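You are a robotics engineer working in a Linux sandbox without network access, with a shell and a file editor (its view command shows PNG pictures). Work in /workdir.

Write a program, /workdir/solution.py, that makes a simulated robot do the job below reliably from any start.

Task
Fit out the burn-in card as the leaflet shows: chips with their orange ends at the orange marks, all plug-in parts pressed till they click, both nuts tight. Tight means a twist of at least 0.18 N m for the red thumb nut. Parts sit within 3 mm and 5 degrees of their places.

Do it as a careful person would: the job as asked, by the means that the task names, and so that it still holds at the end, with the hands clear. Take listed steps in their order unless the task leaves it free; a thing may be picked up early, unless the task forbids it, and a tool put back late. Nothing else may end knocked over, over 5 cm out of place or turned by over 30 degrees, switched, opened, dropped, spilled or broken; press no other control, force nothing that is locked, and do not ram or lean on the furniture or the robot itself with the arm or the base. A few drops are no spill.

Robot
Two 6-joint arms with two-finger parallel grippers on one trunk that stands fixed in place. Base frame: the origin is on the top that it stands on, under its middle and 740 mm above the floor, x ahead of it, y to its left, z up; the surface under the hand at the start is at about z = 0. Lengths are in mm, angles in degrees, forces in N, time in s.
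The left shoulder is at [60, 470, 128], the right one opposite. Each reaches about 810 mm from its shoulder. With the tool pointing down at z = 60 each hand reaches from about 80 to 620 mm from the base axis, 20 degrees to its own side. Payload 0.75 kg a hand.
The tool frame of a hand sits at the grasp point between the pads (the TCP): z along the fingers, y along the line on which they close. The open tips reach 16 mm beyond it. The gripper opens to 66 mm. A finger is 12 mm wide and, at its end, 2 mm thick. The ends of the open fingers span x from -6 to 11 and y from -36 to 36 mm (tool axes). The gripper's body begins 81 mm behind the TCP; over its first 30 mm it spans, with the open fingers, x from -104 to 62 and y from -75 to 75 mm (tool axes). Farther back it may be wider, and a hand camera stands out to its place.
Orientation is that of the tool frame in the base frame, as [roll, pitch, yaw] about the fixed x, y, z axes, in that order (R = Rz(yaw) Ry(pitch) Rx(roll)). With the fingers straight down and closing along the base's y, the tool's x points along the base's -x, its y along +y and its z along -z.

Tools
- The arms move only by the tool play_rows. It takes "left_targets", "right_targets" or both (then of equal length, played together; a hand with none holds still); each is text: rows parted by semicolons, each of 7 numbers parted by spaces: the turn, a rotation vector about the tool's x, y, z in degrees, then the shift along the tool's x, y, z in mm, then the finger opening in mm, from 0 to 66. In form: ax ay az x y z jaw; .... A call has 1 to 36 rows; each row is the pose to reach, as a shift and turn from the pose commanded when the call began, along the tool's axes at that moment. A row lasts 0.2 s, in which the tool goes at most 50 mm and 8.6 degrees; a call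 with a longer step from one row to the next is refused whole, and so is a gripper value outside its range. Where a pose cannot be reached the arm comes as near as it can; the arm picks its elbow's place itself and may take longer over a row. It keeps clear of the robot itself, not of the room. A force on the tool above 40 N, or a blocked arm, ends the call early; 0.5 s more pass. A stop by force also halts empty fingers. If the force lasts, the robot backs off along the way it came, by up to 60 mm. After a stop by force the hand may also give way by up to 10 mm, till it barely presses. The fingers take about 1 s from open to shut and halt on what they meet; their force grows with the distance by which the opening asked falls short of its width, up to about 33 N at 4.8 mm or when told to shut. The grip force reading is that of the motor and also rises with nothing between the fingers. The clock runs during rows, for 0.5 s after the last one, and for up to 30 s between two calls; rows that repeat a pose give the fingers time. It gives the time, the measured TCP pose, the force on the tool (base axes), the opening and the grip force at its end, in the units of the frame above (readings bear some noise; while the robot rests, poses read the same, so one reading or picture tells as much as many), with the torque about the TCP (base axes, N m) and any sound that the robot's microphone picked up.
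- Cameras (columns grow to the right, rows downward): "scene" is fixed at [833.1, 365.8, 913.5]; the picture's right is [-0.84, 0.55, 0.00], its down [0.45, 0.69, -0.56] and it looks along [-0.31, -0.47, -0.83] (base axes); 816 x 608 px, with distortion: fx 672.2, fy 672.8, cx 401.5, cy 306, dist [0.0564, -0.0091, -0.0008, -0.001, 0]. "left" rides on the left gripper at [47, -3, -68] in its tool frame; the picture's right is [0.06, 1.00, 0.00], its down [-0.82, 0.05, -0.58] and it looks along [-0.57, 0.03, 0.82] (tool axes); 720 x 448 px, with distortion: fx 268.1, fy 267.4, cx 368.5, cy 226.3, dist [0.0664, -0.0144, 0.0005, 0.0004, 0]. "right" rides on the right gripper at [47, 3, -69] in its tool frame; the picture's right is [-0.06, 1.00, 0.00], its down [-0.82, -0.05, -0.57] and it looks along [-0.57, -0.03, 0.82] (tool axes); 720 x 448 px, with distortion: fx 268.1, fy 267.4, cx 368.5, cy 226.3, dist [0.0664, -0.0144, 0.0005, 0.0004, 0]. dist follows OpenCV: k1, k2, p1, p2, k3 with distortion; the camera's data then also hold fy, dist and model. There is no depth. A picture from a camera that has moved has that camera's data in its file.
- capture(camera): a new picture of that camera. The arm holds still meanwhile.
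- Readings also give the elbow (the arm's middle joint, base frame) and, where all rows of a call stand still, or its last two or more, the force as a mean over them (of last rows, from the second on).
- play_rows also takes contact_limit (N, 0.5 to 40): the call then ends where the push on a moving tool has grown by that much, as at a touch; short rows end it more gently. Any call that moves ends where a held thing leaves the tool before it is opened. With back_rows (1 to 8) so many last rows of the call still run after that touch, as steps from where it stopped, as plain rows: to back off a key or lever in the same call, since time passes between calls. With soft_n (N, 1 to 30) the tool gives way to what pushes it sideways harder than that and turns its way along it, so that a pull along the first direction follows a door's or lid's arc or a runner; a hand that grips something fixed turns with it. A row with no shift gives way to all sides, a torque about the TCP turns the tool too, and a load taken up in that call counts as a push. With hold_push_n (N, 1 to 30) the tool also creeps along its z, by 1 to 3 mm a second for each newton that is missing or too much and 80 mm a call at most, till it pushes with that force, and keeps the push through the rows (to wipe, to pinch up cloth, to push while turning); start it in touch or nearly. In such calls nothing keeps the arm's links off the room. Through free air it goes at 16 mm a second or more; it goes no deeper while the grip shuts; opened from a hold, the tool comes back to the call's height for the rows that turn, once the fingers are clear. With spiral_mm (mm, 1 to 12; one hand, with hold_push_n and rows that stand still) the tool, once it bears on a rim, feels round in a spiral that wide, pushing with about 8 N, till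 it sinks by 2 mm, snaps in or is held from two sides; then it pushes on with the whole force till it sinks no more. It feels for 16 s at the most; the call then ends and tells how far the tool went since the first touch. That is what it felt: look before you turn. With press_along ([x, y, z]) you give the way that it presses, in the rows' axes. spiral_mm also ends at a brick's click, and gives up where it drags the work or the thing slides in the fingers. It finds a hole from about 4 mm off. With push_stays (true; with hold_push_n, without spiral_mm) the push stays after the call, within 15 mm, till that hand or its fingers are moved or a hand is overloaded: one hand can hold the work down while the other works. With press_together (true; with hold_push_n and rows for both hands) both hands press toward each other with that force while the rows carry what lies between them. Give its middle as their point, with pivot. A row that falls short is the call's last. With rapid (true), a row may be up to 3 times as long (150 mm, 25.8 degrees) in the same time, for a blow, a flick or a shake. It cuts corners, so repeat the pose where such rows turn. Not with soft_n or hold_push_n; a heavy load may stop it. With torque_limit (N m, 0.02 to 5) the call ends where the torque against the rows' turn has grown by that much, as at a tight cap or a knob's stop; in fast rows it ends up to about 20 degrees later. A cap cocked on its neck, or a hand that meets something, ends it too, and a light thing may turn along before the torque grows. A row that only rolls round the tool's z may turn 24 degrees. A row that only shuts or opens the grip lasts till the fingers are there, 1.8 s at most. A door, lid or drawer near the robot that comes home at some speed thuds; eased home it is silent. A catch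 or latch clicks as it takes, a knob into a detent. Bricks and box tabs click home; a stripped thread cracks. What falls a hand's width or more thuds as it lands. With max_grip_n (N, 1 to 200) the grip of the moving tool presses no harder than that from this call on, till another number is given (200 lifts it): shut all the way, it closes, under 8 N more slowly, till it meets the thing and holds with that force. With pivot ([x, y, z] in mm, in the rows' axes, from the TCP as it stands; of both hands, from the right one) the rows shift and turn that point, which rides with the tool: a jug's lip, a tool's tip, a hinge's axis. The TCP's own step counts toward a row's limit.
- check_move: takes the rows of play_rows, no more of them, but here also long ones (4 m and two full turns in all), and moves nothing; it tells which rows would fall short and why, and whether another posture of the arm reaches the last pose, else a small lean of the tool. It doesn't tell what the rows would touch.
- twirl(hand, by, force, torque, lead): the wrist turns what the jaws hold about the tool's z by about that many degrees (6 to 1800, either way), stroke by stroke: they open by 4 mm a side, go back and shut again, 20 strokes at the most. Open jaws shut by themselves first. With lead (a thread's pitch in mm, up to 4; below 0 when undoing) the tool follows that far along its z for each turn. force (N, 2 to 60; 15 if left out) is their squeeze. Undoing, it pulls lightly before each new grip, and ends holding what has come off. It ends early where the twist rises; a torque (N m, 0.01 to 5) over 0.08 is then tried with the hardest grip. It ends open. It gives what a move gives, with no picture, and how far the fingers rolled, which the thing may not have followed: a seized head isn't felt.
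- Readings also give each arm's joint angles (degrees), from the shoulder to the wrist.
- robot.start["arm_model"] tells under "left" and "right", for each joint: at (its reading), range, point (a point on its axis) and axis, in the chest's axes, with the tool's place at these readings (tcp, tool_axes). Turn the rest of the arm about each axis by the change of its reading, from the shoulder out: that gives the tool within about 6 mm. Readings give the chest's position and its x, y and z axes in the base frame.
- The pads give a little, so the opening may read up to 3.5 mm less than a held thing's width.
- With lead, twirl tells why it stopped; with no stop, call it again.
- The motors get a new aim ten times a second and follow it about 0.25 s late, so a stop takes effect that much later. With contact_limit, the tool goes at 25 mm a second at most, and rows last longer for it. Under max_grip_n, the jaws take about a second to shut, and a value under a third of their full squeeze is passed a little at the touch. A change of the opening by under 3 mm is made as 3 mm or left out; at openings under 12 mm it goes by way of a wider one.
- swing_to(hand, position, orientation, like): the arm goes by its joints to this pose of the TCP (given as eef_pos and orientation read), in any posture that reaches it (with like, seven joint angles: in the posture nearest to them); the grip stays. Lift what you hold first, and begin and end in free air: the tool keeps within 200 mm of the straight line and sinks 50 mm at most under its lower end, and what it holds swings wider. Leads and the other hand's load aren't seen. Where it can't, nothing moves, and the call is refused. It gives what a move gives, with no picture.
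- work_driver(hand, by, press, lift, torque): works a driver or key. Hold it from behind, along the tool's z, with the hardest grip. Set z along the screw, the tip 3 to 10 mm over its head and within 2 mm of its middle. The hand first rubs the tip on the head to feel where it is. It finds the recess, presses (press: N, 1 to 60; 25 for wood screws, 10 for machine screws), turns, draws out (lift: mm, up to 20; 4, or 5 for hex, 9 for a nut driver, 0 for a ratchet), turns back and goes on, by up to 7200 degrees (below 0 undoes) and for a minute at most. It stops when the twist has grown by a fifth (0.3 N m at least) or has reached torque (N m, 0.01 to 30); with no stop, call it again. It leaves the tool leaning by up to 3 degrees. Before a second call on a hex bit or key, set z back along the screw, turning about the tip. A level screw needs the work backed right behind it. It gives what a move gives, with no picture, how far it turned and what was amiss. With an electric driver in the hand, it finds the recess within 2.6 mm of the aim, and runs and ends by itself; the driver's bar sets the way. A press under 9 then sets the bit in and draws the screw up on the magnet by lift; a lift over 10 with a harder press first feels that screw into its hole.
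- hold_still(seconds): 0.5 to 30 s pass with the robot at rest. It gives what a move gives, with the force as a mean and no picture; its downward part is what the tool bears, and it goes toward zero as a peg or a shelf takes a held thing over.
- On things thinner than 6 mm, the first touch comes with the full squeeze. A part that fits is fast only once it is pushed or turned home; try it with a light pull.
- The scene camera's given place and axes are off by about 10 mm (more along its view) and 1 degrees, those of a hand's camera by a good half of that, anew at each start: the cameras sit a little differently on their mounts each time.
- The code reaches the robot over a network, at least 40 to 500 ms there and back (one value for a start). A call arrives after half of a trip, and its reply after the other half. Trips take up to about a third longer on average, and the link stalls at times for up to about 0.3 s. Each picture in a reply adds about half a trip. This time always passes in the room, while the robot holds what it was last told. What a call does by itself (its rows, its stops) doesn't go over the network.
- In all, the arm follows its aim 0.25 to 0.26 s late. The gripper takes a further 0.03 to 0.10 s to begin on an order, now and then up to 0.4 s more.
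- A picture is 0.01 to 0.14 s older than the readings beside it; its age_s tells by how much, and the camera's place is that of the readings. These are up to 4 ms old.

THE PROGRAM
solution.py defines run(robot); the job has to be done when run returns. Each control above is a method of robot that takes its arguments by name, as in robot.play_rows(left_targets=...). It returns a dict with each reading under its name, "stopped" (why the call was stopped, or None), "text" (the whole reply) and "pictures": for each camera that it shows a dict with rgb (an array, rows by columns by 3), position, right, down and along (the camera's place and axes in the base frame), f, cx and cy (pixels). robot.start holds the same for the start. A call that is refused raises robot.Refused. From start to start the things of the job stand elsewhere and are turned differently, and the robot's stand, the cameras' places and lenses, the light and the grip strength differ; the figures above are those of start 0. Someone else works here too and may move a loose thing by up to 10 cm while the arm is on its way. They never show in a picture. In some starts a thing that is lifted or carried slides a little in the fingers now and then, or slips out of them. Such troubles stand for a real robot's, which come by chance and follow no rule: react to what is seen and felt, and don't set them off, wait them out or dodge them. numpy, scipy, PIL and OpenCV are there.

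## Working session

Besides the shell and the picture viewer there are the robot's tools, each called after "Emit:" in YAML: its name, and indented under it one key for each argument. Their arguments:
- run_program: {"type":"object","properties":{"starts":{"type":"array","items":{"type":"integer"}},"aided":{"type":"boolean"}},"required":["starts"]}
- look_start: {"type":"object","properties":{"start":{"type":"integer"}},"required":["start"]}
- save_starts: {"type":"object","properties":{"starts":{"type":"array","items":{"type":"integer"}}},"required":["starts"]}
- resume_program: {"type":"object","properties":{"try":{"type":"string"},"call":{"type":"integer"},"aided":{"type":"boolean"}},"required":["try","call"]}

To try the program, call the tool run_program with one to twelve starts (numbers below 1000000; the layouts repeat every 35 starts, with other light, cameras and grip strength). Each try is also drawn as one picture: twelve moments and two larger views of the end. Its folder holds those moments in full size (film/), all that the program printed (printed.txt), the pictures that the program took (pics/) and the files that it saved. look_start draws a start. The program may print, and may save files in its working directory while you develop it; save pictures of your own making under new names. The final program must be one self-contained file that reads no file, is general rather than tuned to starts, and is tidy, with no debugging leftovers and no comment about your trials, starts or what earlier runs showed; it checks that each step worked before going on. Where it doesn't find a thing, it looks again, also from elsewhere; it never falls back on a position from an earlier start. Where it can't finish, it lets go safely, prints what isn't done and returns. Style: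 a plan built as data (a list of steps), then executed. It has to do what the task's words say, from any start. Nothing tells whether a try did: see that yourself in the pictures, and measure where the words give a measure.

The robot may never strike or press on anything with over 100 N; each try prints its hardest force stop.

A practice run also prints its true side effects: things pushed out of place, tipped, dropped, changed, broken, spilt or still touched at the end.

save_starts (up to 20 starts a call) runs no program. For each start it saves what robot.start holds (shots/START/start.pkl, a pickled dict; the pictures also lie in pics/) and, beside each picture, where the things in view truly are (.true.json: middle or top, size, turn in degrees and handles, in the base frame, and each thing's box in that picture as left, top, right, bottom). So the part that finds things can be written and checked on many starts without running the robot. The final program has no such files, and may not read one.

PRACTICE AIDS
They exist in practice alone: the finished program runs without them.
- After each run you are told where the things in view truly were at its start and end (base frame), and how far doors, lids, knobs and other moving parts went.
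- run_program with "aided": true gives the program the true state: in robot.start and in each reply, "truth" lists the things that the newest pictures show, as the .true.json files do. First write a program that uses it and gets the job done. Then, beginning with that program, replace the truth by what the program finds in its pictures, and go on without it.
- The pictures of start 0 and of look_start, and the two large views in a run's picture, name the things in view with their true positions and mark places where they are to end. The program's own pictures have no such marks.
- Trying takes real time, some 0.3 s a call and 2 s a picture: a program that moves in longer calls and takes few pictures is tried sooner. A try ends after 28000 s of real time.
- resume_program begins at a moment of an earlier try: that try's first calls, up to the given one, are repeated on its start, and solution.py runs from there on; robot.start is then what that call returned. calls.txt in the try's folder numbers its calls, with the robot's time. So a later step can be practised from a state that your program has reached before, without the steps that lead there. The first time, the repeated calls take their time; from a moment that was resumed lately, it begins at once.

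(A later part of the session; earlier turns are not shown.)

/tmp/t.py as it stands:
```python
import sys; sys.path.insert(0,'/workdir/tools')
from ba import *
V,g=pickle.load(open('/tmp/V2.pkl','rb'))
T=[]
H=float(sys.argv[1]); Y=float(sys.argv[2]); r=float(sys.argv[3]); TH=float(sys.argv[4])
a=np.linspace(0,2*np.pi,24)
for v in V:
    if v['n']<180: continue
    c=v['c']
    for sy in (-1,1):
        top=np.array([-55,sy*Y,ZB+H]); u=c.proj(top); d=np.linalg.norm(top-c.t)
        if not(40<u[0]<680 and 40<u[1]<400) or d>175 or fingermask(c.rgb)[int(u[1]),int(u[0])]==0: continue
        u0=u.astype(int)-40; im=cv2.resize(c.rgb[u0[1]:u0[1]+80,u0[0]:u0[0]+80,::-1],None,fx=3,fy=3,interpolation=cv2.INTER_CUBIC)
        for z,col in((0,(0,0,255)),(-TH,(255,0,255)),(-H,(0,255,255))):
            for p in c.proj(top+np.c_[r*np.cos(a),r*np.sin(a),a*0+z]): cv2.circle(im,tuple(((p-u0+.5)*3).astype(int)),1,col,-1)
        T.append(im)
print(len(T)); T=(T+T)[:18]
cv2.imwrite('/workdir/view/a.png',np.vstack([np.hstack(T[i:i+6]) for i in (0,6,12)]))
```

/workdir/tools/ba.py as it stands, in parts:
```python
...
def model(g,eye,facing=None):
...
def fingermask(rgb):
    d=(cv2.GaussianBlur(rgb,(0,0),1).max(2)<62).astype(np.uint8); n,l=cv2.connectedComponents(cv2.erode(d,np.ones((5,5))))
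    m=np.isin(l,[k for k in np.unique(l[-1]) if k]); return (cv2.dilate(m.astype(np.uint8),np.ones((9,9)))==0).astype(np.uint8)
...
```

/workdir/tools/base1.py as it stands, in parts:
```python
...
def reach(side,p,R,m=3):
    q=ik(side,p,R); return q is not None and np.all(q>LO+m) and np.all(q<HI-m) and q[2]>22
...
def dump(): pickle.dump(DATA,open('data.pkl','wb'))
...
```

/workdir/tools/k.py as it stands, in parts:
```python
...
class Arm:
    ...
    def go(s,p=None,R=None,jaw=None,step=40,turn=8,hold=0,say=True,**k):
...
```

View /workdir/view/a.png

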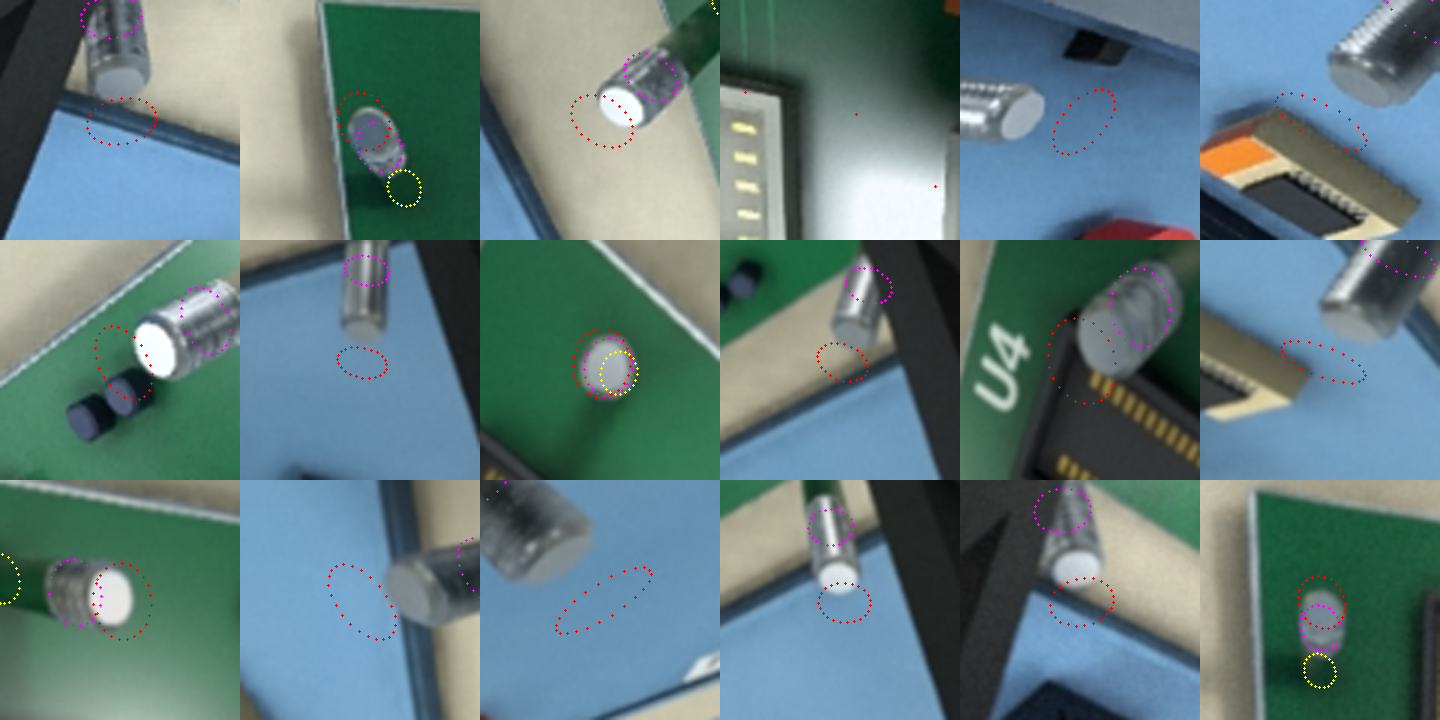

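```bash
cd /workdir/tools; sed -i 's/(T+T)\[:18\]/(T+T)[4:16]/; s/in (0,6,12)/in (0,6)/' /tmp/t.py; python3 /tmp/t.py 70 118 3 26
```

```text
29
```

View /workdir/view/a.png

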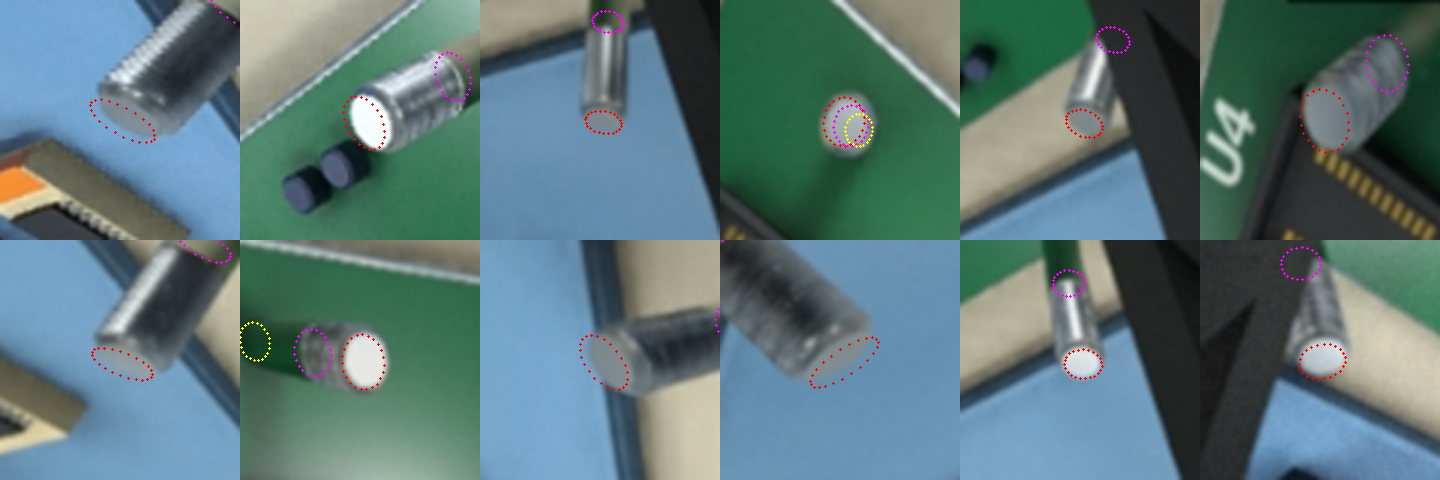

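```bash
cd /workdir/tools; cat > /tmp/t.py <<'EOF'
import sys; sys.path.insert(0,'/workdir/tools')
from geo import *
D=pickle.load(open('/workdir/runs/005_start8/data.pkl','rb'))
f=lambda im:(255*(im/255.)**.5).astype(np.uint8)
a=[cv2.resize(f(D[i]['pic']['rgb'])[150:330,130:610,::-1],None,fx=2.5,fy=2.5,interpolation=cv2.INTER_CUBIC) for i in (0,27)]
cv2.imwrite('/workdir/view/a.png',np.vstack(a))
EOF
python3 /tmp/t.py
```

```text
(no output)
```

View /workdir/view/a.png

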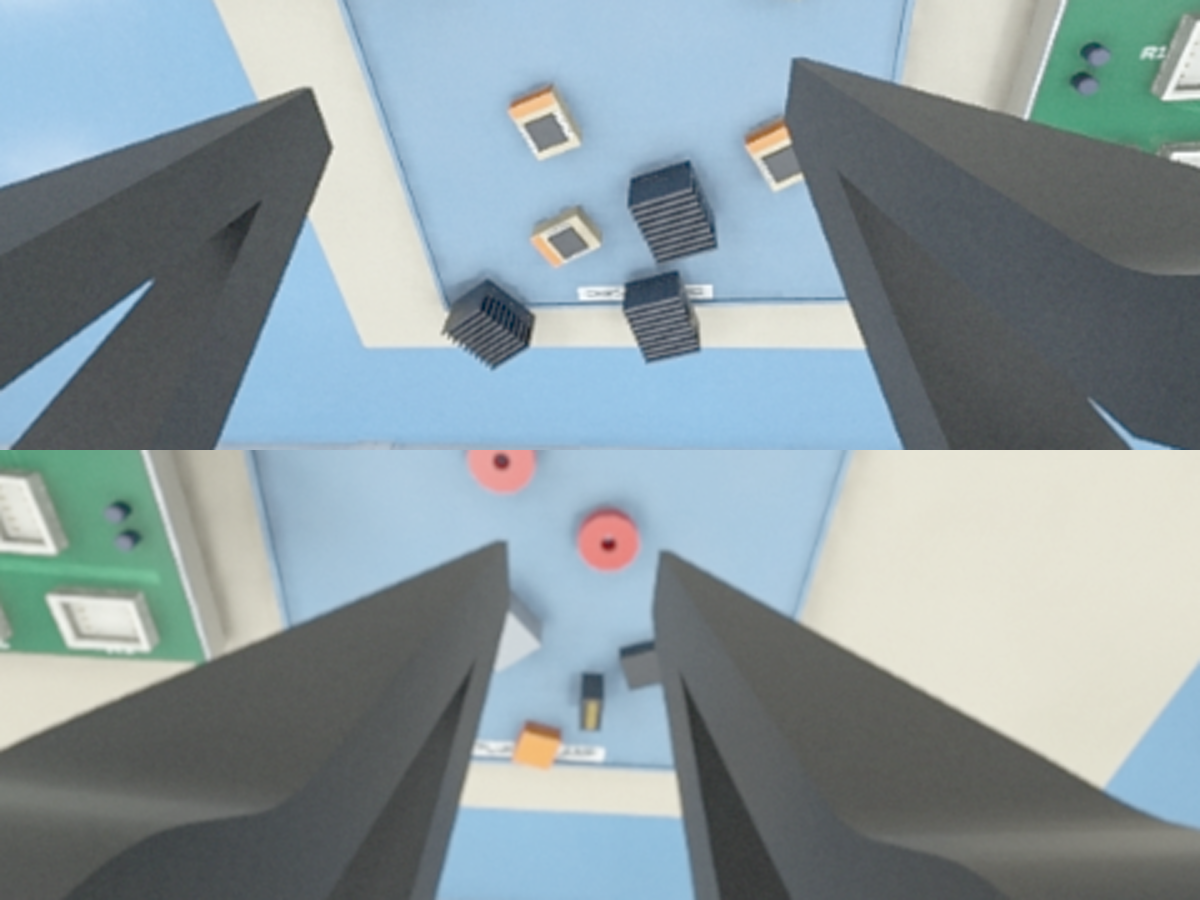

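```bash
mkdir -p /workdir/src; cd /workdir/src; cat > 00_head.py <<'EOF'
"""Fits out the burn-in card: chips, heat sinks, clamp bar, thumb nuts and plug-in parts.

The card's known shape calibrates the arms and the cameras. Parts are found by colour and
measured by fitting boxes to their edges. A planner chooses hands and grasps, and turns or
passes on a part by way of the table where one grasp will not do.

Lengths are in mm, angles in degrees, and poses are 4 x 4 matrices in the base frame.
"""
import itertools
from dataclasses import dataclass, field

import cv2
import numpy as np
from scipy.optimize import least_squares
from scipy.spatial.transform import Rotation

EOF
cat > 10_geom.py <<'EOF'

# ---------------------------------------------------------------- geometry

X, Y, Z = np.eye(3)
CORNERS = np.array(list(itertools.product((-.5, .5), repeat=3)))


def unit(v):
    return v / np.maximum(np.linalg.norm(v, axis=-1, keepdims=True), 1e-12)


def shift(x, y=None, z=None):
    """Pose(s) of a pure translation, from a vector or from three numbers."""
    v = np.asarray(x if y is None else (x, y, z), float)
    pose = np.zeros(v.shape[:-1] + (4, 4)) + np.eye(4)
    pose[..., :3, 3] = v
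    return pose


def turn(axis, angle):
    """Pose(s) of a turn about axis 0, 1 or 2."""
    a = np.radians(np.asarray(angle, float))
    i, j = (axis + 1) % 3, (axis + 2) % 3
    pose = np.zeros(a.shape + (4, 4)) + np.eye(4)
    pose[..., i, i] = pose[..., j, j] = np.cos(a)
    pose[..., j, i] = np.sin(a)
    pose[..., i, j] = -np.sin(a)
    return pose


def twist(v):
    """Pose(s) from a shift and a rotation vector, six numbers each."""
    v = np.asarray(v, float)
    pose = shift(v[..., :3])
    pose[..., :3, :3] = Rotation.from_rotvec(v[..., 3:], degrees=True).as_matrix()
    return pose


def untwist(pose):
    turned = Rotation.from_matrix(pose[..., :3, :3]).as_rotvec(degrees=True)
    return np.concatenate([pose[..., :3, 3], turned], -1)


def frame(x, y, z, origin=(0, 0, 0)):
    pose = shift(origin)
    pose[:3, :3] = Rotation.from_matrix(np.column_stack([x, y, z])).as_matrix()
    return pose


def inv(pose):
    out = np.zeros(pose.shape) + np.eye(4)
    out[..., :3, :3] = np.swapaxes(pose[..., :3, :3], -1, -2)
    out[..., :3, 3] = -(out[..., :3, :3] @ pose[..., :3, 3:])[..., 0]
    return out


def carry(pose, points):
    """Points moved by one pose, or by each pose of a stack."""
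    points = np.asarray(points, float)
    if pose.ndim == 2:
        return points @ pose[:3, :3].T + pose[:3, 3]
    return points @ np.swapaxes(pose[..., :3, :3], -1, -2) + pose[..., None, :3, 3]


def nudge(pose, v):
    """The pose shifted, and turned about its own origin, along the base axes."""
    out = twist(v) @ shift(-pose[:3, 3]) @ pose
    out[..., :3, 3] += pose[:3, 3]
    return out


def offset(pose, other):
    """The nudge that brings a pose to the other one."""
    v = untwist(other @ inv(pose))
    v[..., :3] = other[..., :3, 3] - pose[..., :3, 3]
    return v


def apart(pose, other):
    """Distance and angle between two poses."""
    v = offset(pose, other)
    return np.linalg.norm(v[..., :3], axis=-1), np.linalg.norm(v[..., 3:], axis=-1)


def heading(v):
    return np.degrees(np.arctan2(v[..., 1], v[..., 0]))


DOWN = turn(1, 180)

EOF
cat > 20_kin.py <<'EOF'

# ---------------------------------------------------------------- kinematics

JOINT_AXES = (2, 1, 1, 2, 1, 2)
LINKS = shift([(0, 0, 0), (59.55, 0, 300), (0, 0, 200), (0, 0, 100), (0, 0, 0), (0, 0, 199.75)])
JOINT_LOW = np.array([-175, -104, 2, -175, -105, -175.])
JOINT_HIGH = np.array([175, 70, 178, 175, 126, 175.])
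LINK_WEIGHTS = ((1, (30, 0, 150), 7.8), (2, (0, 0, 100), 3.4), (3, (0, 0, 50), 3.9),
                (4, (0, 0, 45), 1.2), (5, (-10, 0, 100), 6.9))


def joint_frames(shoulder, q):
    """The frame of each joint after its turn, and last that of the tool."""
    pose, frames = shift(shoulder), []
    for k, axis in enumerate(JOINT_AXES):
        frames.append(pose @ turn(axis, q[..., k]))
        pose = frames[-1] @ LINKS[k]
    return frames + [pose]


def forward(shoulder, q):
    return joint_frames(shoulder, q)[-1]


def inverse(shoulder, tool):
    """Joint angles (elbow up, wrist unflipped) for tool pose(s); NaN where out of reach."""
    wrist = (tool @ inv(LINKS[5]))[..., :3, 3] - shoulder
    upper, fore = np.linalg.norm(LINKS[1, :3, 3]), LINKS[2, 2, 3] + LINKS[3, 2, 3]
    crook = np.arctan2(LINKS[1, 0, 3], LINKS[1, 2, 3])
    span = np.linalg.norm(wrist, axis=-1)
    with np.errstate(invalid="ignore"):
        lift = np.arccos((upper ** 2 + span ** 2 - fore ** 2) / (2 * upper * span))
        bend = np.arccos((span ** 2 - upper ** 2 - fore ** 2) / (2 * upper * fore))
    q = [heading(wrist), np.degrees(np.arccos(wrist[..., 2] / span) - lift - crook), np.degrees(bend + crook)]
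    rest = inv(turn(2, q[0]) @ turn(1, q[1] + q[2])) @ tool
    q += [heading(rest[..., :3, 2]), np.degrees(np.arccos(np.clip(rest[..., 2, 2], -1, 1))),
          np.degrees(np.arctan2(rest[..., 2, 1], -rest[..., 2, 0]))]
    return np.stack(q, -1)


def joint_torques(frames, point, force, last=5):
    """Torques (N m) that a force at a point puts on the joints up to the given one."""
    out = np.zeros(point.shape[:-1] + (6,))
    for k in range(last + 1):
        lever = np.cross(point - frames[k][..., :3, 3], force) / 1000
        out[..., k] = (lever * frames[k][..., :3, JOINT_AXES[k]]).sum(-1)
    return out


def gravity_torques(shoulder, q):
    frames = joint_frames(shoulder, q)
    return sum(joint_torques(frames, (frames[k] @ shift(at))[..., :3, 3], -weight * Z, k)
               for k, at, weight in LINK_WEIGHTS)

EOF
cat > 30_view.py <<'EOF'

# ---------------------------------------------------------------- pictures and edges


class View:
    """A picture with its lens and the best known pose of its camera."""

    def __init__(self, picture):
        self.rgb = np.ascontiguousarray(picture["rgb"][..., :3])
        self.smooth = cv2.GaussianBlur(self.rgb.astype(np.float32), (0, 0), .7)
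        self.free = np.ones(self.rgb.shape[:2], np.uint8)
        self.pose = frame(picture["right"], picture["down"], picture["along"], picture["position"])
        self.focal = np.array([picture["f"], picture.get("fy", picture["f"])], float)
        self.centre = np.array([picture["cx"], picture["cy"]], float)
        self.dist = np.array(picture.get("dist", np.zeros(5)), float)

    @property
    def eye(self):
        return self.pose[:3, 3]

    def project(self, points):
        """Pixels of points; those far outside the field of view stay outside the picture."""
        local = carry(inv(self.pose), points)
        plane = local[..., :2] / np.maximum(local[..., 2:], 1e-3)
        x, y = plane[..., 0], plane[..., 1]
        k1, k2, p1, p2, k3 = self.dist
        r2 = np.minimum(x * x + y * y, 3.)
        x, y = np.clip(x, -1.7, 1.7), np.clip(y, -1.7, 1.7)
        skew = np.stack([2 * p1 * x * y + p2 * (r2 + 2 * x * x), p1 * (r2 + 2 * y * y) + 2 * p2 * x * y], -1)
        bent = plane * (1 + r2 * (k1 + r2 * (k2 + r2 * k3)))[..., None] + skew
        return np.clip(bent * self.focal + self.centre, -2e4, 2e4)

    def rays(self, pixels):
        plane = (np.asarray(pixels, float) - self.centre) / self.focal
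        plane = cv2.undistortPoints(plane.reshape(-1, 1, 2), np.eye(3), self.dist).reshape(plane.shape)
        return np.concatenate([plane, np.ones(plane.shape[:-1] + (1,))], -1) @ self.pose[:3, :3].T

    def at_height(self, pixels, z):
        rays = self.rays(pixels)
        return self.eye + rays * ((z - self.eye[2]) / np.minimum(rays[..., 2:], -1e-3))

    def sample(self, pixels, image=None, nearest=False):
        image = self.smooth if image is None else image
        grid = np.asarray(pixels, np.float32)
        flat = grid.reshape(-1, grid.shape[-2] if grid.ndim > 1 else 1, 2)
        out = cv2.remap(image, flat, None, cv2.INTER_NEAREST if nearest else cv2.INTER_LINEAR)
        return out.reshape(grid.shape[:-1] + image.shape[2:])

    def shows(self, points):
        return self.sample(self.project(points), self.free, nearest=True) > 0

    def outline(self, points):
        """Convex outline of points, in sixteenths of a pixel."""
        return cv2.convexHull(np.round(self.project(points) * 16).astype(np.int32))


@dataclass
class Edges:
    """Points on a model's edges. Where `tint` is set, that mix of colours falls towards `outward`."""
    points: np.ndarray
    along: np.ndarray
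    outward: np.ndarray
    tint: np.ndarray

    @staticmethod
    def line(start, end, outward, count, tint=(0, 0, 0), trim=.85):
        start, end = np.asarray(start, float), np.asarray(end, float)
        steps = .5 + trim * ((np.arange(count) + .5) / count - .5)
        rows = [np.tile(np.asarray(v, float), (count, 1)) for v in (unit(end - start), outward, tint)]
        return Edges(start + steps[:, None] * (end - start), *rows)

    @staticmethod
    def join(pieces):
        return Edges(*(np.concatenate(c) for c in zip(*((e.points, e.along, e.outward, e.tint) for e in pieces))))

    def moved(self, pose):
        spin = pose[:3, :3].T
        return Edges(carry(pose, self.points), self.along @ spin, self.outward @ spin, self.tint)

    def only(self, keep):
        return Edges(self.points[keep], self.along[keep], self.outward[keep], self.tint[keep])


def seek_edges(view, edges, radius):
    """Searches across each edge point. Gives image normals, offsets in pixels, strengths and visibility."""
    pixels = view.project(edges.points)
    along = unit(view.project(edges.points + .3 * edges.along) - pixels)
    normal = along[:, ::-1] * (-1, 1)
    normal *= np.where(((view.project(edges.points + .3 * edges.outward) - pixels) * normal).sum(1) < 0, -1, 1)[:, None]
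    steps = np.arange(-radius - 1, radius + 1.01, .5)
    across = pixels[:, None] + normal[:, None] * steps[:, None]
    profile = sum(view.sample(across + k * along[:, None]) for k in (-1.5, 0, 1.5)) / 3
    free = view.sample(across, view.free, nearest=True) > 0
    fall = profile[:, :-2] - profile[:, 2:]
    response = np.where(edges.tint.any(1)[:, None], (fall * edges.tint[:, None]).sum(2), np.linalg.norm(fall, axis=2))
    before, peak, after = response[:, :-2], response[:, 1:-1], response[:, 2:]
    steps = steps[2:-2]
    score = np.where((peak >= before) & (peak >= after) & free[:, :-4] & free[:, 4:], peak, 0)
    best = np.arange(len(pixels)), (score * np.exp(-.5 * (steps / radius) ** 2)).argmax(1)
    curve = np.minimum(before[best] - 2 * peak[best] + after[best], -1e-6)
    found = steps[best[1]] + np.clip(.25 * (before[best] - after[best]) / curve, -.5, .5)
    middle = len(steps) // 2 + 2
    return normal, found, score[best], free[:, middle - 2:middle + 3].all(1)


@dataclass
class Fit:
    pose: np.ndarray
    information: np.ndarray
    hits: int
    seen: int

    @property
    def share(self):
        return self.hits / max(self.seen, 1)


def fit_edges(views, model, pose, spread, radii, least=3., prior=None):
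    """Fits the pose of a model, given as model(eye) -> Edges in its own frame, to pictures.

    `spread` tells how far each of the six nudges from `prior` (the start, if left out) is likely to go.
    """
    prior = pose if prior is None else prior
    stiffness = np.diag(1 / np.asarray(spread, float) ** 2) if np.ndim(spread) == 1 else np.linalg.inv(spread)
    information, hits, seen = np.zeros((6, 6)), 0, 0
    for radius in radii:
        rows, gaps, seen = [np.zeros((0, 6))], [np.zeros(0)], 0
        for view in views:
            edges = model(carry(inv(pose), view.eye)).moved(pose)
            edges = edges.only(view.shows(edges.points)) if len(edges.points) else edges
            if not len(edges.points):
                continue
            normal, found, strength, visible = seek_edges(view, edges, radius)
            good = visible & (strength > least)
            points = edges.points[good]
            slope = view.project(points[:, None] + .05 * np.eye(3)) - view.project(points)[:, None]
            slope = (slope * normal[good][:, None]).sum(2) / .05
            rows.append(np.hstack([slope, np.radians(np.cross(points - pose[:3, 3], slope))]))
            gaps.append(found[good])
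            seen += visible.sum()
        rows, gaps = np.vstack(rows), np.concatenate(gaps)
        strayed, step, noise = offset(prior, pose), np.zeros(6), max(.5, radius / 4)
        for _ in range(5):
            weights = 1 / (noise ** 2 + (gaps - rows @ step) ** 2)
            information = rows.T @ (rows * weights[:, None])
            step = np.linalg.solve(information + stiffness, rows.T @ (weights * gaps) - stiffness @ strayed)
        pose = nudge(pose, step)
        hits = int((np.abs(gaps - rows @ step) < .8).sum())
    return Fit(pose, information, hits, int(seen))

EOF
cat > 40_card.py <<'EOF'

# ---------------------------------------------------------------- the card

BOARD_Z = 21.8
BOARD_SIZE = (185., 264.5)
CARD_SIZE = (190., 270., BOARD_Z)
STUD_TOP = 91.8
STUDS = {"S1": (-55., -118.), "S2": (-55., 118.)}
CHANNELS = (-75., -25., 25., 75.)
# Sockets by name: middle (x, y), outer size (x, y) and height, in the card's frame.
SOCKETS = {
    **{f"U{k + 1}": (-55., y, 42., 34., 5.7) for k, y in enumerate(CHANNELS)},
    **{f"R{k + 1}": (8., y, 36., 26., 8.6) for k, y in enumerate(CHANNELS)},
    "F1": (64., -100., 21., 32., 8.6), "F2": (64., -58., 21., 32., 8.6),
    "J1": (64., -8., 32., 21., 8.6), "J2": (64., 34., 32., 21., 8.6),
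    "K1": (64., 94., 30., 38., 8.6),
}
WHITE, BLACK, ORANGE, GREEN = (.5, 0, .5), (0, -1, 0), (1, -.5, -.5), (-1, 1, 0)


def rectangle(x, y, z, length, width, counts, tint):
    """The four sides of a level rectangle, each as (outward, middle, edges)."""
    for outward, count in zip((X, -X, Y, -Y), counts):
        middle = np.array([x, y, z]) + outward * (length / 2, width / 2, 0)
        half = np.cross(Z, outward) * (length / 2, width / 2, 0)
        yield outward, middle, Edges.line(middle - half, middle + half, outward, count, tint)


def card_outline():
    """All edges of the card, and for each point on which side of its wall the eye has to be (0: any)."""
    pieces = []
    for name, (x, y, length, width, height) in SOCKETS.items():
        black = name.startswith("U")
        top = rectangle(x, y, BOARD_Z + height, length, width, [4] * 4, BLACK if black else WHITE)
        pieces += [(e, -1 if black else 0) for _, _, e in top]
        if black:
            pieces += [(e, 1) for _, _, e in rectangle(x, y, BOARD_Z, length, width, [4] * 4, BLACK)]
            pieces += [(e, 0) for _, _, e in rectangle(-30.3, y, BOARD_Z, 5.5, 30.5, [3, 0, 1, 1], ORANGE)]
    pieces += [(e, 0) for _, _, e in rectangle(0, 0, BOARD_Z, *BOARD_SIZE, [24, 24, 18, 18], GREEN)]
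    return Edges.join([e for e, _ in pieces]), np.concatenate([np.full(len(e.points), s) for e, s in pieces])


CARD_EDGES, CARD_EDGE_SIDES = card_outline()


def card_edges(eye):
    return CARD_EDGES.only(CARD_EDGE_SIDES * ((eye - CARD_EDGES.points) * CARD_EDGES.outward).sum(1) >= 0)

EOF
cat > ../tools/lib.py <<'EOF'
import glob,pickle,json,sys,os,time
for _f in sorted(glob.glob('/workdir/src/[0-9]*.py')): exec(compile(open(_f).read(),_f,'exec'))
np.set_printoptions(precision=2,suppress=True,linewidth=200)
def shot(i): return pickle.load(open(f'/workdir/shots/{i}/start.pkl','rb'))
def truth(i):
    seen={}
    for c in ['scene','left','right']:
        for th in json.load(open(f'/workdir/shots/{i}/pics/000_{c}.true.json'))['things']: seen[(th['name'],tuple(th['centre']))]=th
    return list(seen.values())
def save(name,im): cv2.imwrite('/workdir/view/'+name+'.png',np.ascontiguousarray(im[:,:,::-1]))
def tile(T,n):
    T=list(T)
    while len(T)%n: T.append(T[0]*0)
    return np.vstack([np.hstack(T[i:i+n]) for i in range(0,len(T),n)])
def dots(im,uv,col=(255,0,0),s=1,r=1):
    for u in np.reshape(uv,(-1,2)):
        if np.abs(u).max()<3000: cv2.circle(im,(int(((u[0]+.5)*s-.5)*16),int(((u[1]+.5)*s-.5)*16)),int(16*r),col,-1,cv2.LINE_AA,4)
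    return im
def reading(r,side):
    T=shift(r[side+'_eef_pos']); T[:3,:3]=Rotation.from_euler('xyz',r[side+'_orientation'],degrees=True).as_matrix(); return T
SH={'left':np.array([60,470,128.]),'right':np.array([60,-470,128.])}
EOF
cd ../tools; cat > fing.py <<'EOF'
from lib import *
from ba import fingermask
# card fits for all calibration runs
out={}
for run in ('005_start8','005_start12','007_start17'):
    D=pickle.load(open(f'/workdir/runs/{run}/data.pkl','rb'))
    for side in ('right','left'):
        O=[]
        for d in D:
            if d['tag']!='card' or d['side']!=side: continue
            v=View(d['pic']); v.free=fingermask(v.rgb); C=shift(425,-20,0); best=None
            for a in (-4,0,4):
                for b in (-4,0,4):
                    T=v.pose@twist([0,0,0,a,b,0])@inv(v.pose)@C
                    f=fit_edges([v],card_edges,T,[30,30,30,6,6,6],(14,10,6,3))
                    if best is None or f.hits>best.hits: best=f
            f=fit_edges([v],card_edges,best.pose,[30,30,30,6,6,6],(4,3,2,2))
            O.append(dict(q=inverse(SH[side],reading(d['r'],side)),cam=v.pose,fit=f,tool=reading(d['r'],side),qj=d['r'][side+'_joint angles']))
        out[run,side]=O; print(run,side,[(o['fit'].hits,o['fit'].seen) for o in O])
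pickle.dump({k:[{**o,'fit':(o['fit'].pose,o['fit'].information,o['fit'].hits,o['fit'].seen)} for o in O] for k,O in out.items()},open('/tmp/O.pkl','wb'))
for k,O in out.items():
    M=np.array([untwist(inv(o['tool'])@o['cam']) for o in O]); print(k,M.mean(0),M.std(0))
    M=np.array([o['q']-np.array(o['qj'])[[0,1,3,4,5,6]]*([-1,1,1,-1,1,-1] if k[1]=='left' else 1) for o in O]); print('   q',M.mean(0),M.std(0))
    M=np.array([untwist(inv(forward(SH[k[1]],np.array(o['qj'])[[0,1,3,4,5,6]]*([-1,1,1,-1,1,-1] if k[1]=='left' else 1)))@o['cam']) for o in O]); print('   viaq',M.mean(0),M.std(0))
EOF
time python3 fing.py
```

```text
005_start8 right [(159, 176), (208, 213), (235, 257), (199, 231), (204, 214), (226, 246), (221, 226), (258, 270), (169, 197), (195, 224), (156, 173), (231, 254), (247, 263), (250, 268), (171, 184), (176, 207)]
005_start8 left [(229, 249), (213, 274), (232, 252), (261, 284), (243, 283), (224, 275), (291, 307), (232, 252), (227, 252), (208, 260), (156, 176), (162, 173), (227, 253), (196, 219), (241, 259), (199, 233)]
005_start12 right [(163, 175), (204, 213), (234, 265), (194, 228), (223, 232), (235, 252), (213, 221), (239, 269), (149, 161), (215, 238), (153, 177), (217, 251), (262, 290), (235, 258), (174, 185), (171, 213)]
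005_start12 left [(227, 240), (228, 263), (208, 215), (263, 275), (234, 271), (228, 269), (297, 304), (237, 250), (217, 240), (206, 233), (149, 173), (177, 194), (224, 250), (205, 230), (227, 246), (209, 237)]
007_start17 right [(237, 254), (255, 266), (155, 175), (225, 260), (252, 269), (235, 242), (186, 201), (245, 268), (230, 254), (177, 197)]
007_start17 left [(222, 250), (153, 176), (258, 276), (214, 231), (200, 240), (237, 259), (206, 245), (252, 277), (190, 215), (210, 241)]
('005_start8', 'right') [ 46.99   2.69 -68.75 -26.91 -28.5   90.22] [0.32 0.31 0.2  0.1  0.09 0.1 ]
   q [ 0.   -0.01  0.02 -0.04 -0.03  0.08] [0.03 0.05 0.1  0.06 0.07 0.07]
   viaq [ 46.97   2.69 -68.7  -26.93 -28.55  90.27] [0.26 0.39 0.26 0.1  0.1  0.11]
('005_start8', 'left') [ 47.45  -2.64 -67.86 -28.13 -26.5   83.63] [0.44 0.63 0.36 0.1  0.11 0.13]
   q [ 0.01  0.02 -0.02  0.02  0.01 -0.06] [0.04 0.08 0.13 0.06 0.1  0.06]
   viaq [ 47.4   -2.51 -67.73 -28.18 -26.49  83.58] [0.45 0.56 0.41 0.1  0.11 0.14]
('005_start12', 'right') [ 46.85   3.14 -68.67 -26.97 -28.46  90.15] [0.37 0.5  0.61 0.11 0.11 0.13]
   q [ 0.02 -0.    0.   -0.04 -0.03  0.06] [0.04 0.04 0.07 0.05 0.08 0.05]
   viaq [ 46.88   3.14 -68.57 -27.01 -28.55  90.16] [0.51 0.55 0.63 0.09 0.13 0.12]
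('005_start12', 'left') [ 47.18  -3.03 -67.46 -28.11 -26.58  83.66] [0.56 0.46 0.48 0.15 0.12 0.19]
   q [-0.   -0.02  0.01  0.03 -0.   -0.07] [0.03 0.03 0.05 0.03 0.07 0.05]
   viaq [ 47.11  -3.1  -67.52 -28.15 -26.59  83.6 ] [0.58 0.46 0.4  0.14 0.13 0.16]
('007_start17', 'right') [ 46.86   2.52 -68.67 -26.82 -28.53  90.3 ] [0.46 0.11 0.2  0.09 0.07 0.04]
   q [ 0.01 -0.01  0.   -0.04 -0.01  0.06] [0.03 0.07 0.1  0.05 0.1  0.05]
   viaq [ 46.79   2.63 -68.71 -26.88 -28.6   90.33] [0.45 0.25 0.43 0.13 0.08 0.06]
('007_start17', 'left') [ 46.78  -2.49 -67.71 -28.05 -26.42  83.62] [0.71 0.4  0.65 0.1  0.14 0.07]
   q [ 0.   -0.    0.01  0.02  0.01 -0.04] [0.02 0.07 0.13 0.03 0.12 0.05]
   viaq [ 46.71  -2.54 -67.58 -28.11 -26.42  83.58] [0.74 0.38 0.66 0.11 0.12 0.08]
real	0m10.083s
user	0m9.300s
sys	0m0.451s
```

```bash
cd /workdir/tools; cat > cal2.py <<'EOF'
from lib import *
OO=pickle.load(open('/tmp/O.pkl','rb'))
M={'right':twist([46.95,2.75,-68.7,-26.9,-28.5,90.2]),'left':twist([47.2,-2.7,-67.7,-28.1,-26.5,83.63])}
for (run,side),O in OO.items():
  for src in ('read','cam'):
    cams=np.array([o['cam'] for o in O]); seen=inv(cams)@np.array([o['fit'][0] for o in O])
    Q=np.array([o['q'] for o in O]) if src=='read' else inverse(SH[side],cams@inv(M[side]))
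    G=gravity_torques(SH[side],Q); dirn=np.sign(np.diff(Q,axis=0,prepend=Q[:1]))
    cov=np.array([np.linalg.inv(o['fit'][1]) for o in O])
    W=np.linalg.inv(np.linalg.cholesky(cov+np.diag([.3,.3,.3,.05,.05,.05])**2))
    def res(x,mode,raw=False):
        dq=x[:6]+(mode>0)*x[12:18]*G+(mode>1)*x[18:24]*dirn
        C=forward(SH[side],Q+dq)@M[side]@twist(x[6:12])@seen
        e=offset(shift(425,-20,0),C)
        if raw: return e
        return np.r_[(W@e[:,:,None]).ravel(),x[:6]/3,x[6:9]/6,x[9:12]/.6,x[12:18]/[1,.1,.2,.5,.5,.5],x[18:]/.2]
    for mode in (0,1,2):
        if src=='read' and mode!=1: continue
        s=least_squares(res,np.zeros(24),args=(mode,),loss='soft_l1'); e=res(s.x,mode,True)
        print(run[4:],side[0],src,mode,'%.0f'%s.cost,e.std(0),s.x[:6],s.x[6:12], s.x[12+6*(mode-1):12+6*mode] if mode else '')
print(np.sqrt(np.diag(cov.mean(0))))
EOF
python3 cal2.py
```

```text
start8 r read 1 60 [0.32 0.45 0.27 0.14 0.12 0.09] [ 1.08  1.5  -1.29 -3.66  1.04  2.71] [ 7.28 -1.65 -0.56 -0.47 -0.43 -0.21] [-0.   -0.09  0.09 -0.3   0.09  0.13]
start8 r cam 0 77 [0.47 0.43 0.91 0.1  0.11 0.07] [ 1.09  0.83 -0.96 -3.7   1.13  2.71] [ 7.46 -1.71 -0.38 -0.45 -0.41 -0.2 ] 
start8 r cam 1 57 [0.37 0.36 0.32 0.14 0.11 0.07] [ 1.09  1.49 -1.17 -3.68  1.08  2.7 ] [ 7.35 -1.55 -0.67 -0.47 -0.43 -0.2 ] [-0.   -0.08  0.05 -0.15  0.11  0.03]
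start8 r cam 2 54 [0.31 0.36 0.34 0.13 0.11 0.07] [ 1.08  1.48 -1.15 -3.68  1.12  2.69] [ 7.42 -1.71 -0.46 -0.48 -0.41 -0.2 ] [ 0.02  0.01  0.   -0.03  0.   -0.01]
start8 l read 1 34 [0.19 0.19 0.35 0.08 0.09 0.09] [-0.32  0.01 -0.59  0.81 -0.1  -1.84] [ 2.51 -4.5   2.9  -0.03 -0.21 -0.26] [ 0.   -0.    0.18 -0.03 -0.21 -0.47]
start8 l cam 0 36 [0.3  0.27 0.21 0.06 0.11 0.09] [-0.26  0.08 -0.08  0.71 -0.14 -1.74] [ 2.73 -4.59  3.05 -0.04 -0.17 -0.23] 
start8 l cam 1 34 [0.29 0.27 0.2  0.07 0.11 0.08] [-0.27 -0.02  0.18  0.72 -0.15 -1.74] [ 2.71 -4.81  3.37 -0.05 -0.17 -0.23] [-0.    0.01 -0.07  0.12  0.26 -0.24]
start8 l cam 2 33 [0.29 0.26 0.2  0.06 0.11 0.07] [-0.27  0.01  0.15  0.71 -0.14 -1.74] [ 2.71 -4.77  3.33 -0.06 -0.18 -0.24] [-0.   -0.   -0.01 -0.02 -0.   -0.04]
start12 r read 1 104 [0.6  0.98 0.31 0.21 0.15 0.1 ] [-0.17  1.77 -1.78 -1.18  1.89 -2.67] [-0.79  1.97 -8.83 -1.11  0.34  0.12] [-0.   -0.14  0.23 -0.73 -0.4  -0.01]
start12 r cam 0 114 [0.5  0.67 0.98 0.17 0.16 0.09] [-0.14  0.68 -0.87 -1.26  1.94 -2.58] [-1.15  2.1  -8.59 -1.04  0.41  0.16] 
start12 r cam 1 89 [0.33 0.61 0.29 0.26 0.14 0.08] [-0.14  1.53 -0.98 -1.25  1.88 -2.59] [-1.31  2.63 -9.57 -1.03  0.38  0.15] [-0.   -0.09  0.01 -0.53  0.02  0.12]
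start12 r cam 2 87 [0.33 0.52 0.28 0.26 0.16 0.08] [-0.14  1.54 -1.08 -1.26  1.92 -2.58] [-1.38  2.58 -9.64 -1.02  0.41  0.16] [-0.   -0.01 -0.02 -0.04 -0.05 -0.03]
start12 l read 1 66 [0.36 0.5  0.45 0.08 0.08 0.17] [ 0.39  0.25 -0.39 -0.74  0.41 -0.66] [-7.51 -0.93 -1.92 -0.59  0.02  0.03] [-0.   -0.05  0.14 -0.2  -0.38  0.09]
start12 l cam 0 37 [0.16 0.22 0.25 0.11 0.08 0.08] [ 0.44 -0.18  0.08 -0.82  0.47 -0.59] [-7.17 -1.31 -1.62 -0.57  0.05  0.05] 
start12 l cam 1 35 [0.15 0.2  0.24 0.1  0.09 0.07] [ 0.43 -0.28 -0.14 -0.79  0.49 -0.59] [-7.18 -1.58 -1.2  -0.58  0.05  0.05] [ 0.    0.01  0.06  0.17  0.18 -0.13]
start12 l cam 2 34 [0.14 0.2  0.24 0.1  0.09 0.07] [ 0.43 -0.25 -0.03 -0.81  0.48 -0.58] [-7.21 -1.63 -1.14 -0.59  0.05  0.05] [ 0.01 -0.01 -0.01 -0.    0.01 -0.02]
start17 r read 1 52 [0.43 0.44 0.32 0.27 0.22 0.05] [-1.2   1.36 -0.32  1.29  1.89  0.93] [-0.14  4.05 -4.82  0.22 -0.37 -0.19] [-0.   -0.08 -0.14 -1.12  0.21 -0.02]
start17 r cam 0 69 [0.7  0.56 0.47 0.16 0.3  0.06] [-1.15  0.36 -0.51  1.19  1.76  0.86] [ 0.78  3.1  -3.58  0.23 -0.46 -0.24] 
start17 r cam 1 46 [0.35 0.35 0.23 0.25 0.21 0.06] [-1.14  1.36 -0.58  1.21  1.82  0.9 ] [ 0.1   4.24 -5.01  0.22 -0.36 -0.19] [ 0.   -0.08 -0.07 -0.8   0.47  0.1 ]
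start17 r cam 2 42 [0.39 0.33 0.2  0.24 0.21 0.05] [-1.14  1.43 -0.48  1.24  1.75  0.88] [ 0.34  4.56 -5.49  0.21 -0.33 -0.17] [-0.04  0.01  0.01  0.04  0.03 -0.01]
start17 l read 1 105 [0.62 0.59 0.8  0.37 0.29 0.07] [ 0.5   2.33 -1.39  0.87  3.9  -0.44] [  0.99   3.71 -11.94   0.49   0.53   0.27] [-0.   -0.12 -0.17 -1.03  0.41  0.22]
start17 l cam 0 88 [0.55 0.65 0.55 0.27 0.35 0.06] [ 0.62  1.04 -1.89  0.62  3.91 -0.33] [  0.49   2.05 -10.73   0.23   0.58   0.31] 
start17 l cam 1 70 [0.21 0.33 0.51 0.36 0.28 0.06] [ 0.61  2.4  -0.75  0.68  3.85 -0.34] [  1.07   3.49 -12.36   0.36   0.59   0.3 ] [-0.   -0.11 -0.39 -1.01  0.46 -0.09]
start17 l cam 2 66 [0.2  0.31 0.54 0.38 0.27 0.07] [ 0.6   2.48 -1.61  0.7   3.87 -0.35] [  1.08   3.67 -12.29   0.42   0.6    0.3 ] [ 0.02  0.01 -0.02  0.06 -0.01 -0.05]
[0.07 0.06 0.1  0.07 0.09 0.04]
```

```bash
cd /workdir/tools; cat > cal3.py <<'EOF'
from lib import *
OO=pickle.load(open('/tmp/O.pkl','rb'))
M={'right':twist([46.95,2.75,-68.7,-26.9,-28.5,90.2]),'left':twist([47.2,-2.7,-67.7,-28.1,-26.5,83.63])}
def fk2(sh,q,L):
    T=shift(sh)@twist(L[0])
    for k,a in enumerate(JOINT_AXES): T=T@turn(a,q[:,k])@LINKS[k]@twist(L[k+1])
    return T
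sets={'none':[],'comp':[13,14,15,16],'basez':[20],'basexyz':[18,19,20],'base6':[18,19,20,21,22,23],'len':[32,38],'bz+comp':[20,13,14,15,16],'base6+len':[18,19,20,21,22,23,32,38],'all':list(range(12,60))}
for (run,side),O in OO.items():
    cams=np.array([o['cam'] for o in O]); seen=inv(cams)@np.array([o['fit'][0] for o in O])
    Q=inverse(SH[side],cams@inv(M[side])); G=gravity_torques(SH[side],Q)
    cov=np.array([np.linalg.inv(o['fit'][1]) for o in O])
    W=np.linalg.inv(np.linalg.cholesky(cov+np.diag([.3,.3,.3,.05,.05,.05])**2))
    sig=np.r_[[3]*6,6,6,6,.6,.6,.6,1,.1,.2,.5,.5,.5,[4,4,4,.5,.5,.5]*7]
    print(run,side)
    for name,ex in sets.items():
        idx=list(range(12))+ex
        def res(y,raw=False):
            x=np.zeros(60); x[idx]=y
            C=fk2(SH[side],Q+x[:6]+x[12:18]*G,x[18:].reshape(7,6))@M[side]@twist(x[6:12])@seen
            e=offset(shift(425,-20,0),C)
            return e if raw else np.r_[(W@e[:,:,None]).ravel(),x/sig]
        s=least_squares(res,np.zeros(len(idx)),loss='soft_l1'); e=res(s.x,True)
        print('   %-9s %3.0f'%(name,s.cost),np.sqrt((e**2).mean(0)),s.x[12:] if name!='all' else s.x[:12])
EOF
python3 cal3.py | grep -v "basexyz\| len"
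```

```text
005_start8 right
   none       77 [0.49 0.48 0.91 0.11 0.12 0.07] []
   comp       57 [0.38 0.37 0.32 0.15 0.13 0.07] [-0.08  0.05 -0.15  0.11]
   basez      69 [0.52 0.38 0.96 0.09 0.11 0.07] [2.74]
   base6      36 [0.29 0.26 0.42 0.09 0.11 0.06] [ 2.78  2.86 -1.65 -0.19  0.19  0.03]
   bz+comp    48 [0.37 0.32 0.36 0.13 0.12 0.07] [ 3.46 -0.08  0.08  0.21  0.24]
   base6+len  32 [0.24 0.19 0.35 0.09 0.11 0.06] [ 3.91  4.23 -0.94 -0.21  0.21  0.03 -1.98 -0.49]
   all        27 [0.23 0.18 0.3  0.07 0.1  0.04] [ 1.16 -0.88  0.43 -3.73  1.    2.73  4.82 -0.87 -0.79 -0.31 -0.2  -0.07]
005_start8 left
   none       36 [0.3  0.27 0.22 0.06 0.12 0.09] []
   comp       34 [0.29 0.27 0.2  0.07 0.12 0.09] [ 0.01 -0.07  0.12  0.26]
   basez      34 [0.29 0.27 0.2  0.07 0.11 0.09] [-1.14]
   base6      32 [0.28 0.26 0.2  0.07 0.1  0.09] [-0.67 -0.97 -1.73  0.05  0.   -0.  ]
   bz+comp    34 [0.29 0.27 0.19 0.07 0.11 0.09] [-0.95  0.   -0.08  0.04  0.22]
   base6+len  32 [0.28 0.27 0.17 0.07 0.1  0.09] [ 0.03 -1.82 -2.04  0.07  0.02 -0.   -0.29 -0.74]
   all        28 [0.27 0.24 0.19 0.05 0.1  0.08] [-0.6  -0.55  0.57  0.72 -0.06 -1.54  1.83 -2.63  1.28  0.   -0.08 -0.14]
005_start12 right
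   none      114 [0.54 0.74 0.99 0.17 0.24 0.09] []
   comp       89 [0.34 0.63 0.3  0.26 0.21 0.09] [-0.09  0.01 -0.54  0.02]
   basez      96 [0.45 0.66 1.04 0.17 0.2  0.07] [4.67]
   base6      37 [0.22 0.38 0.47 0.1  0.1  0.05] [ 6.38  0.47  0.23 -0.01  0.19  0.01]
   bz+comp    75 [0.31 0.55 0.32 0.23 0.19 0.08] [ 5.13 -0.1   0.06  0.07  0.21]
   base6+len  33 [0.15 0.28 0.4  0.1  0.1  0.05] [ 7.27  1.22  1.2  -0.05  0.2   0.01 -2.    0.19]
   all        29 [0.17 0.36 0.35 0.09 0.1  0.04] [ 0.51 -0.57  0.77 -1.41  1.63 -2.04 -0.66  0.75 -5.69 -0.74  0.22  0.07]
005_start12 left
   none       37 [0.16 0.22 0.25 0.13 0.09 0.08] []
   comp       35 [0.15 0.2  0.24 0.13 0.1  0.07] [0.01 0.06 0.17 0.18]
   basez      35 [0.15 0.19 0.26 0.12 0.1  0.07] [-1.43]
   base6      20 [0.13 0.12 0.16 0.08 0.08 0.06] [ 0.89  0.83 -1.66 -0.23  0.15  0.01]
   bz+comp    34 [0.14 0.2  0.26 0.12 0.1  0.07] [-1.24  0.    0.04  0.05  0.13]
   base6+len  20 [0.13 0.12 0.16 0.08 0.08 0.06] [ 1.03  0.65 -1.76 -0.23  0.16  0.01 -0.03 -0.17]
   all        16 [0.12 0.13 0.14 0.06 0.08 0.05] [ 0.11 -0.8   0.51 -0.53  0.56 -0.65 -5.41 -0.75 -1.33 -0.39  0.03  0.03]
007_start17 right
   none       69 [0.78 0.57 0.47 0.18 0.4  0.07] []
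   comp       46 [0.37 0.36 0.23 0.26 0.28 0.08] [-0.08 -0.07 -0.8   0.47]
   basez      56 [0.65 0.43 0.49 0.14 0.34 0.1 ] [4.5]
   base6      15 [0.19 0.27 0.18 0.1  0.08 0.03] [ 8.02 -1.77 -0.12  0.53 -0.37 -0.01]
   bz+comp    42 [0.34 0.34 0.21 0.22 0.31 0.09] [ 3.36 -0.08  0.01 -0.37  0.66]
   base6+len  14 [0.18 0.27 0.16 0.1  0.08 0.03] [ 6.55 -3.55  0.2   0.53 -0.36 -0.01  1.49  1.2 ]
   all        11 [0.12 0.13 0.14 0.08 0.08 0.03] [-0.54  0.34  0.19  1.24  1.65  1.33  0.    1.79 -2.53  0.09 -0.21 -0.08]
007_start17 left
   none       88 [0.62 0.77 0.56 0.28 0.49 0.09] []
   comp       70 [0.22 0.36 0.51 0.37 0.38 0.09] [-0.11 -0.39 -1.01  0.45]
   basez      64 [0.6  0.47 0.63 0.23 0.26 0.06] [8.59]
   base6      28 [0.34 0.32 0.32 0.16 0.09 0.04] [ 8.36  0.65  1.1  -0.18  0.21 -0.  ]
   bz+comp    55 [0.37 0.28 0.43 0.27 0.28 0.06] [ 8.18 -0.14 -0.22 -0.13  0.99]
   base6+len  27 [0.33 0.33 0.31 0.16 0.09 0.04] [ 8.64  0.27  1.26 -0.18  0.2  -0.   -0.47 -0.16]
   all        21 [0.19 0.26 0.24 0.12 0.09 0.04] [-0.1  -0.15 -0.14  0.74  3.96 -1.15  1.91  0.05 -7.18  0.09  0.11  0.  ]
```

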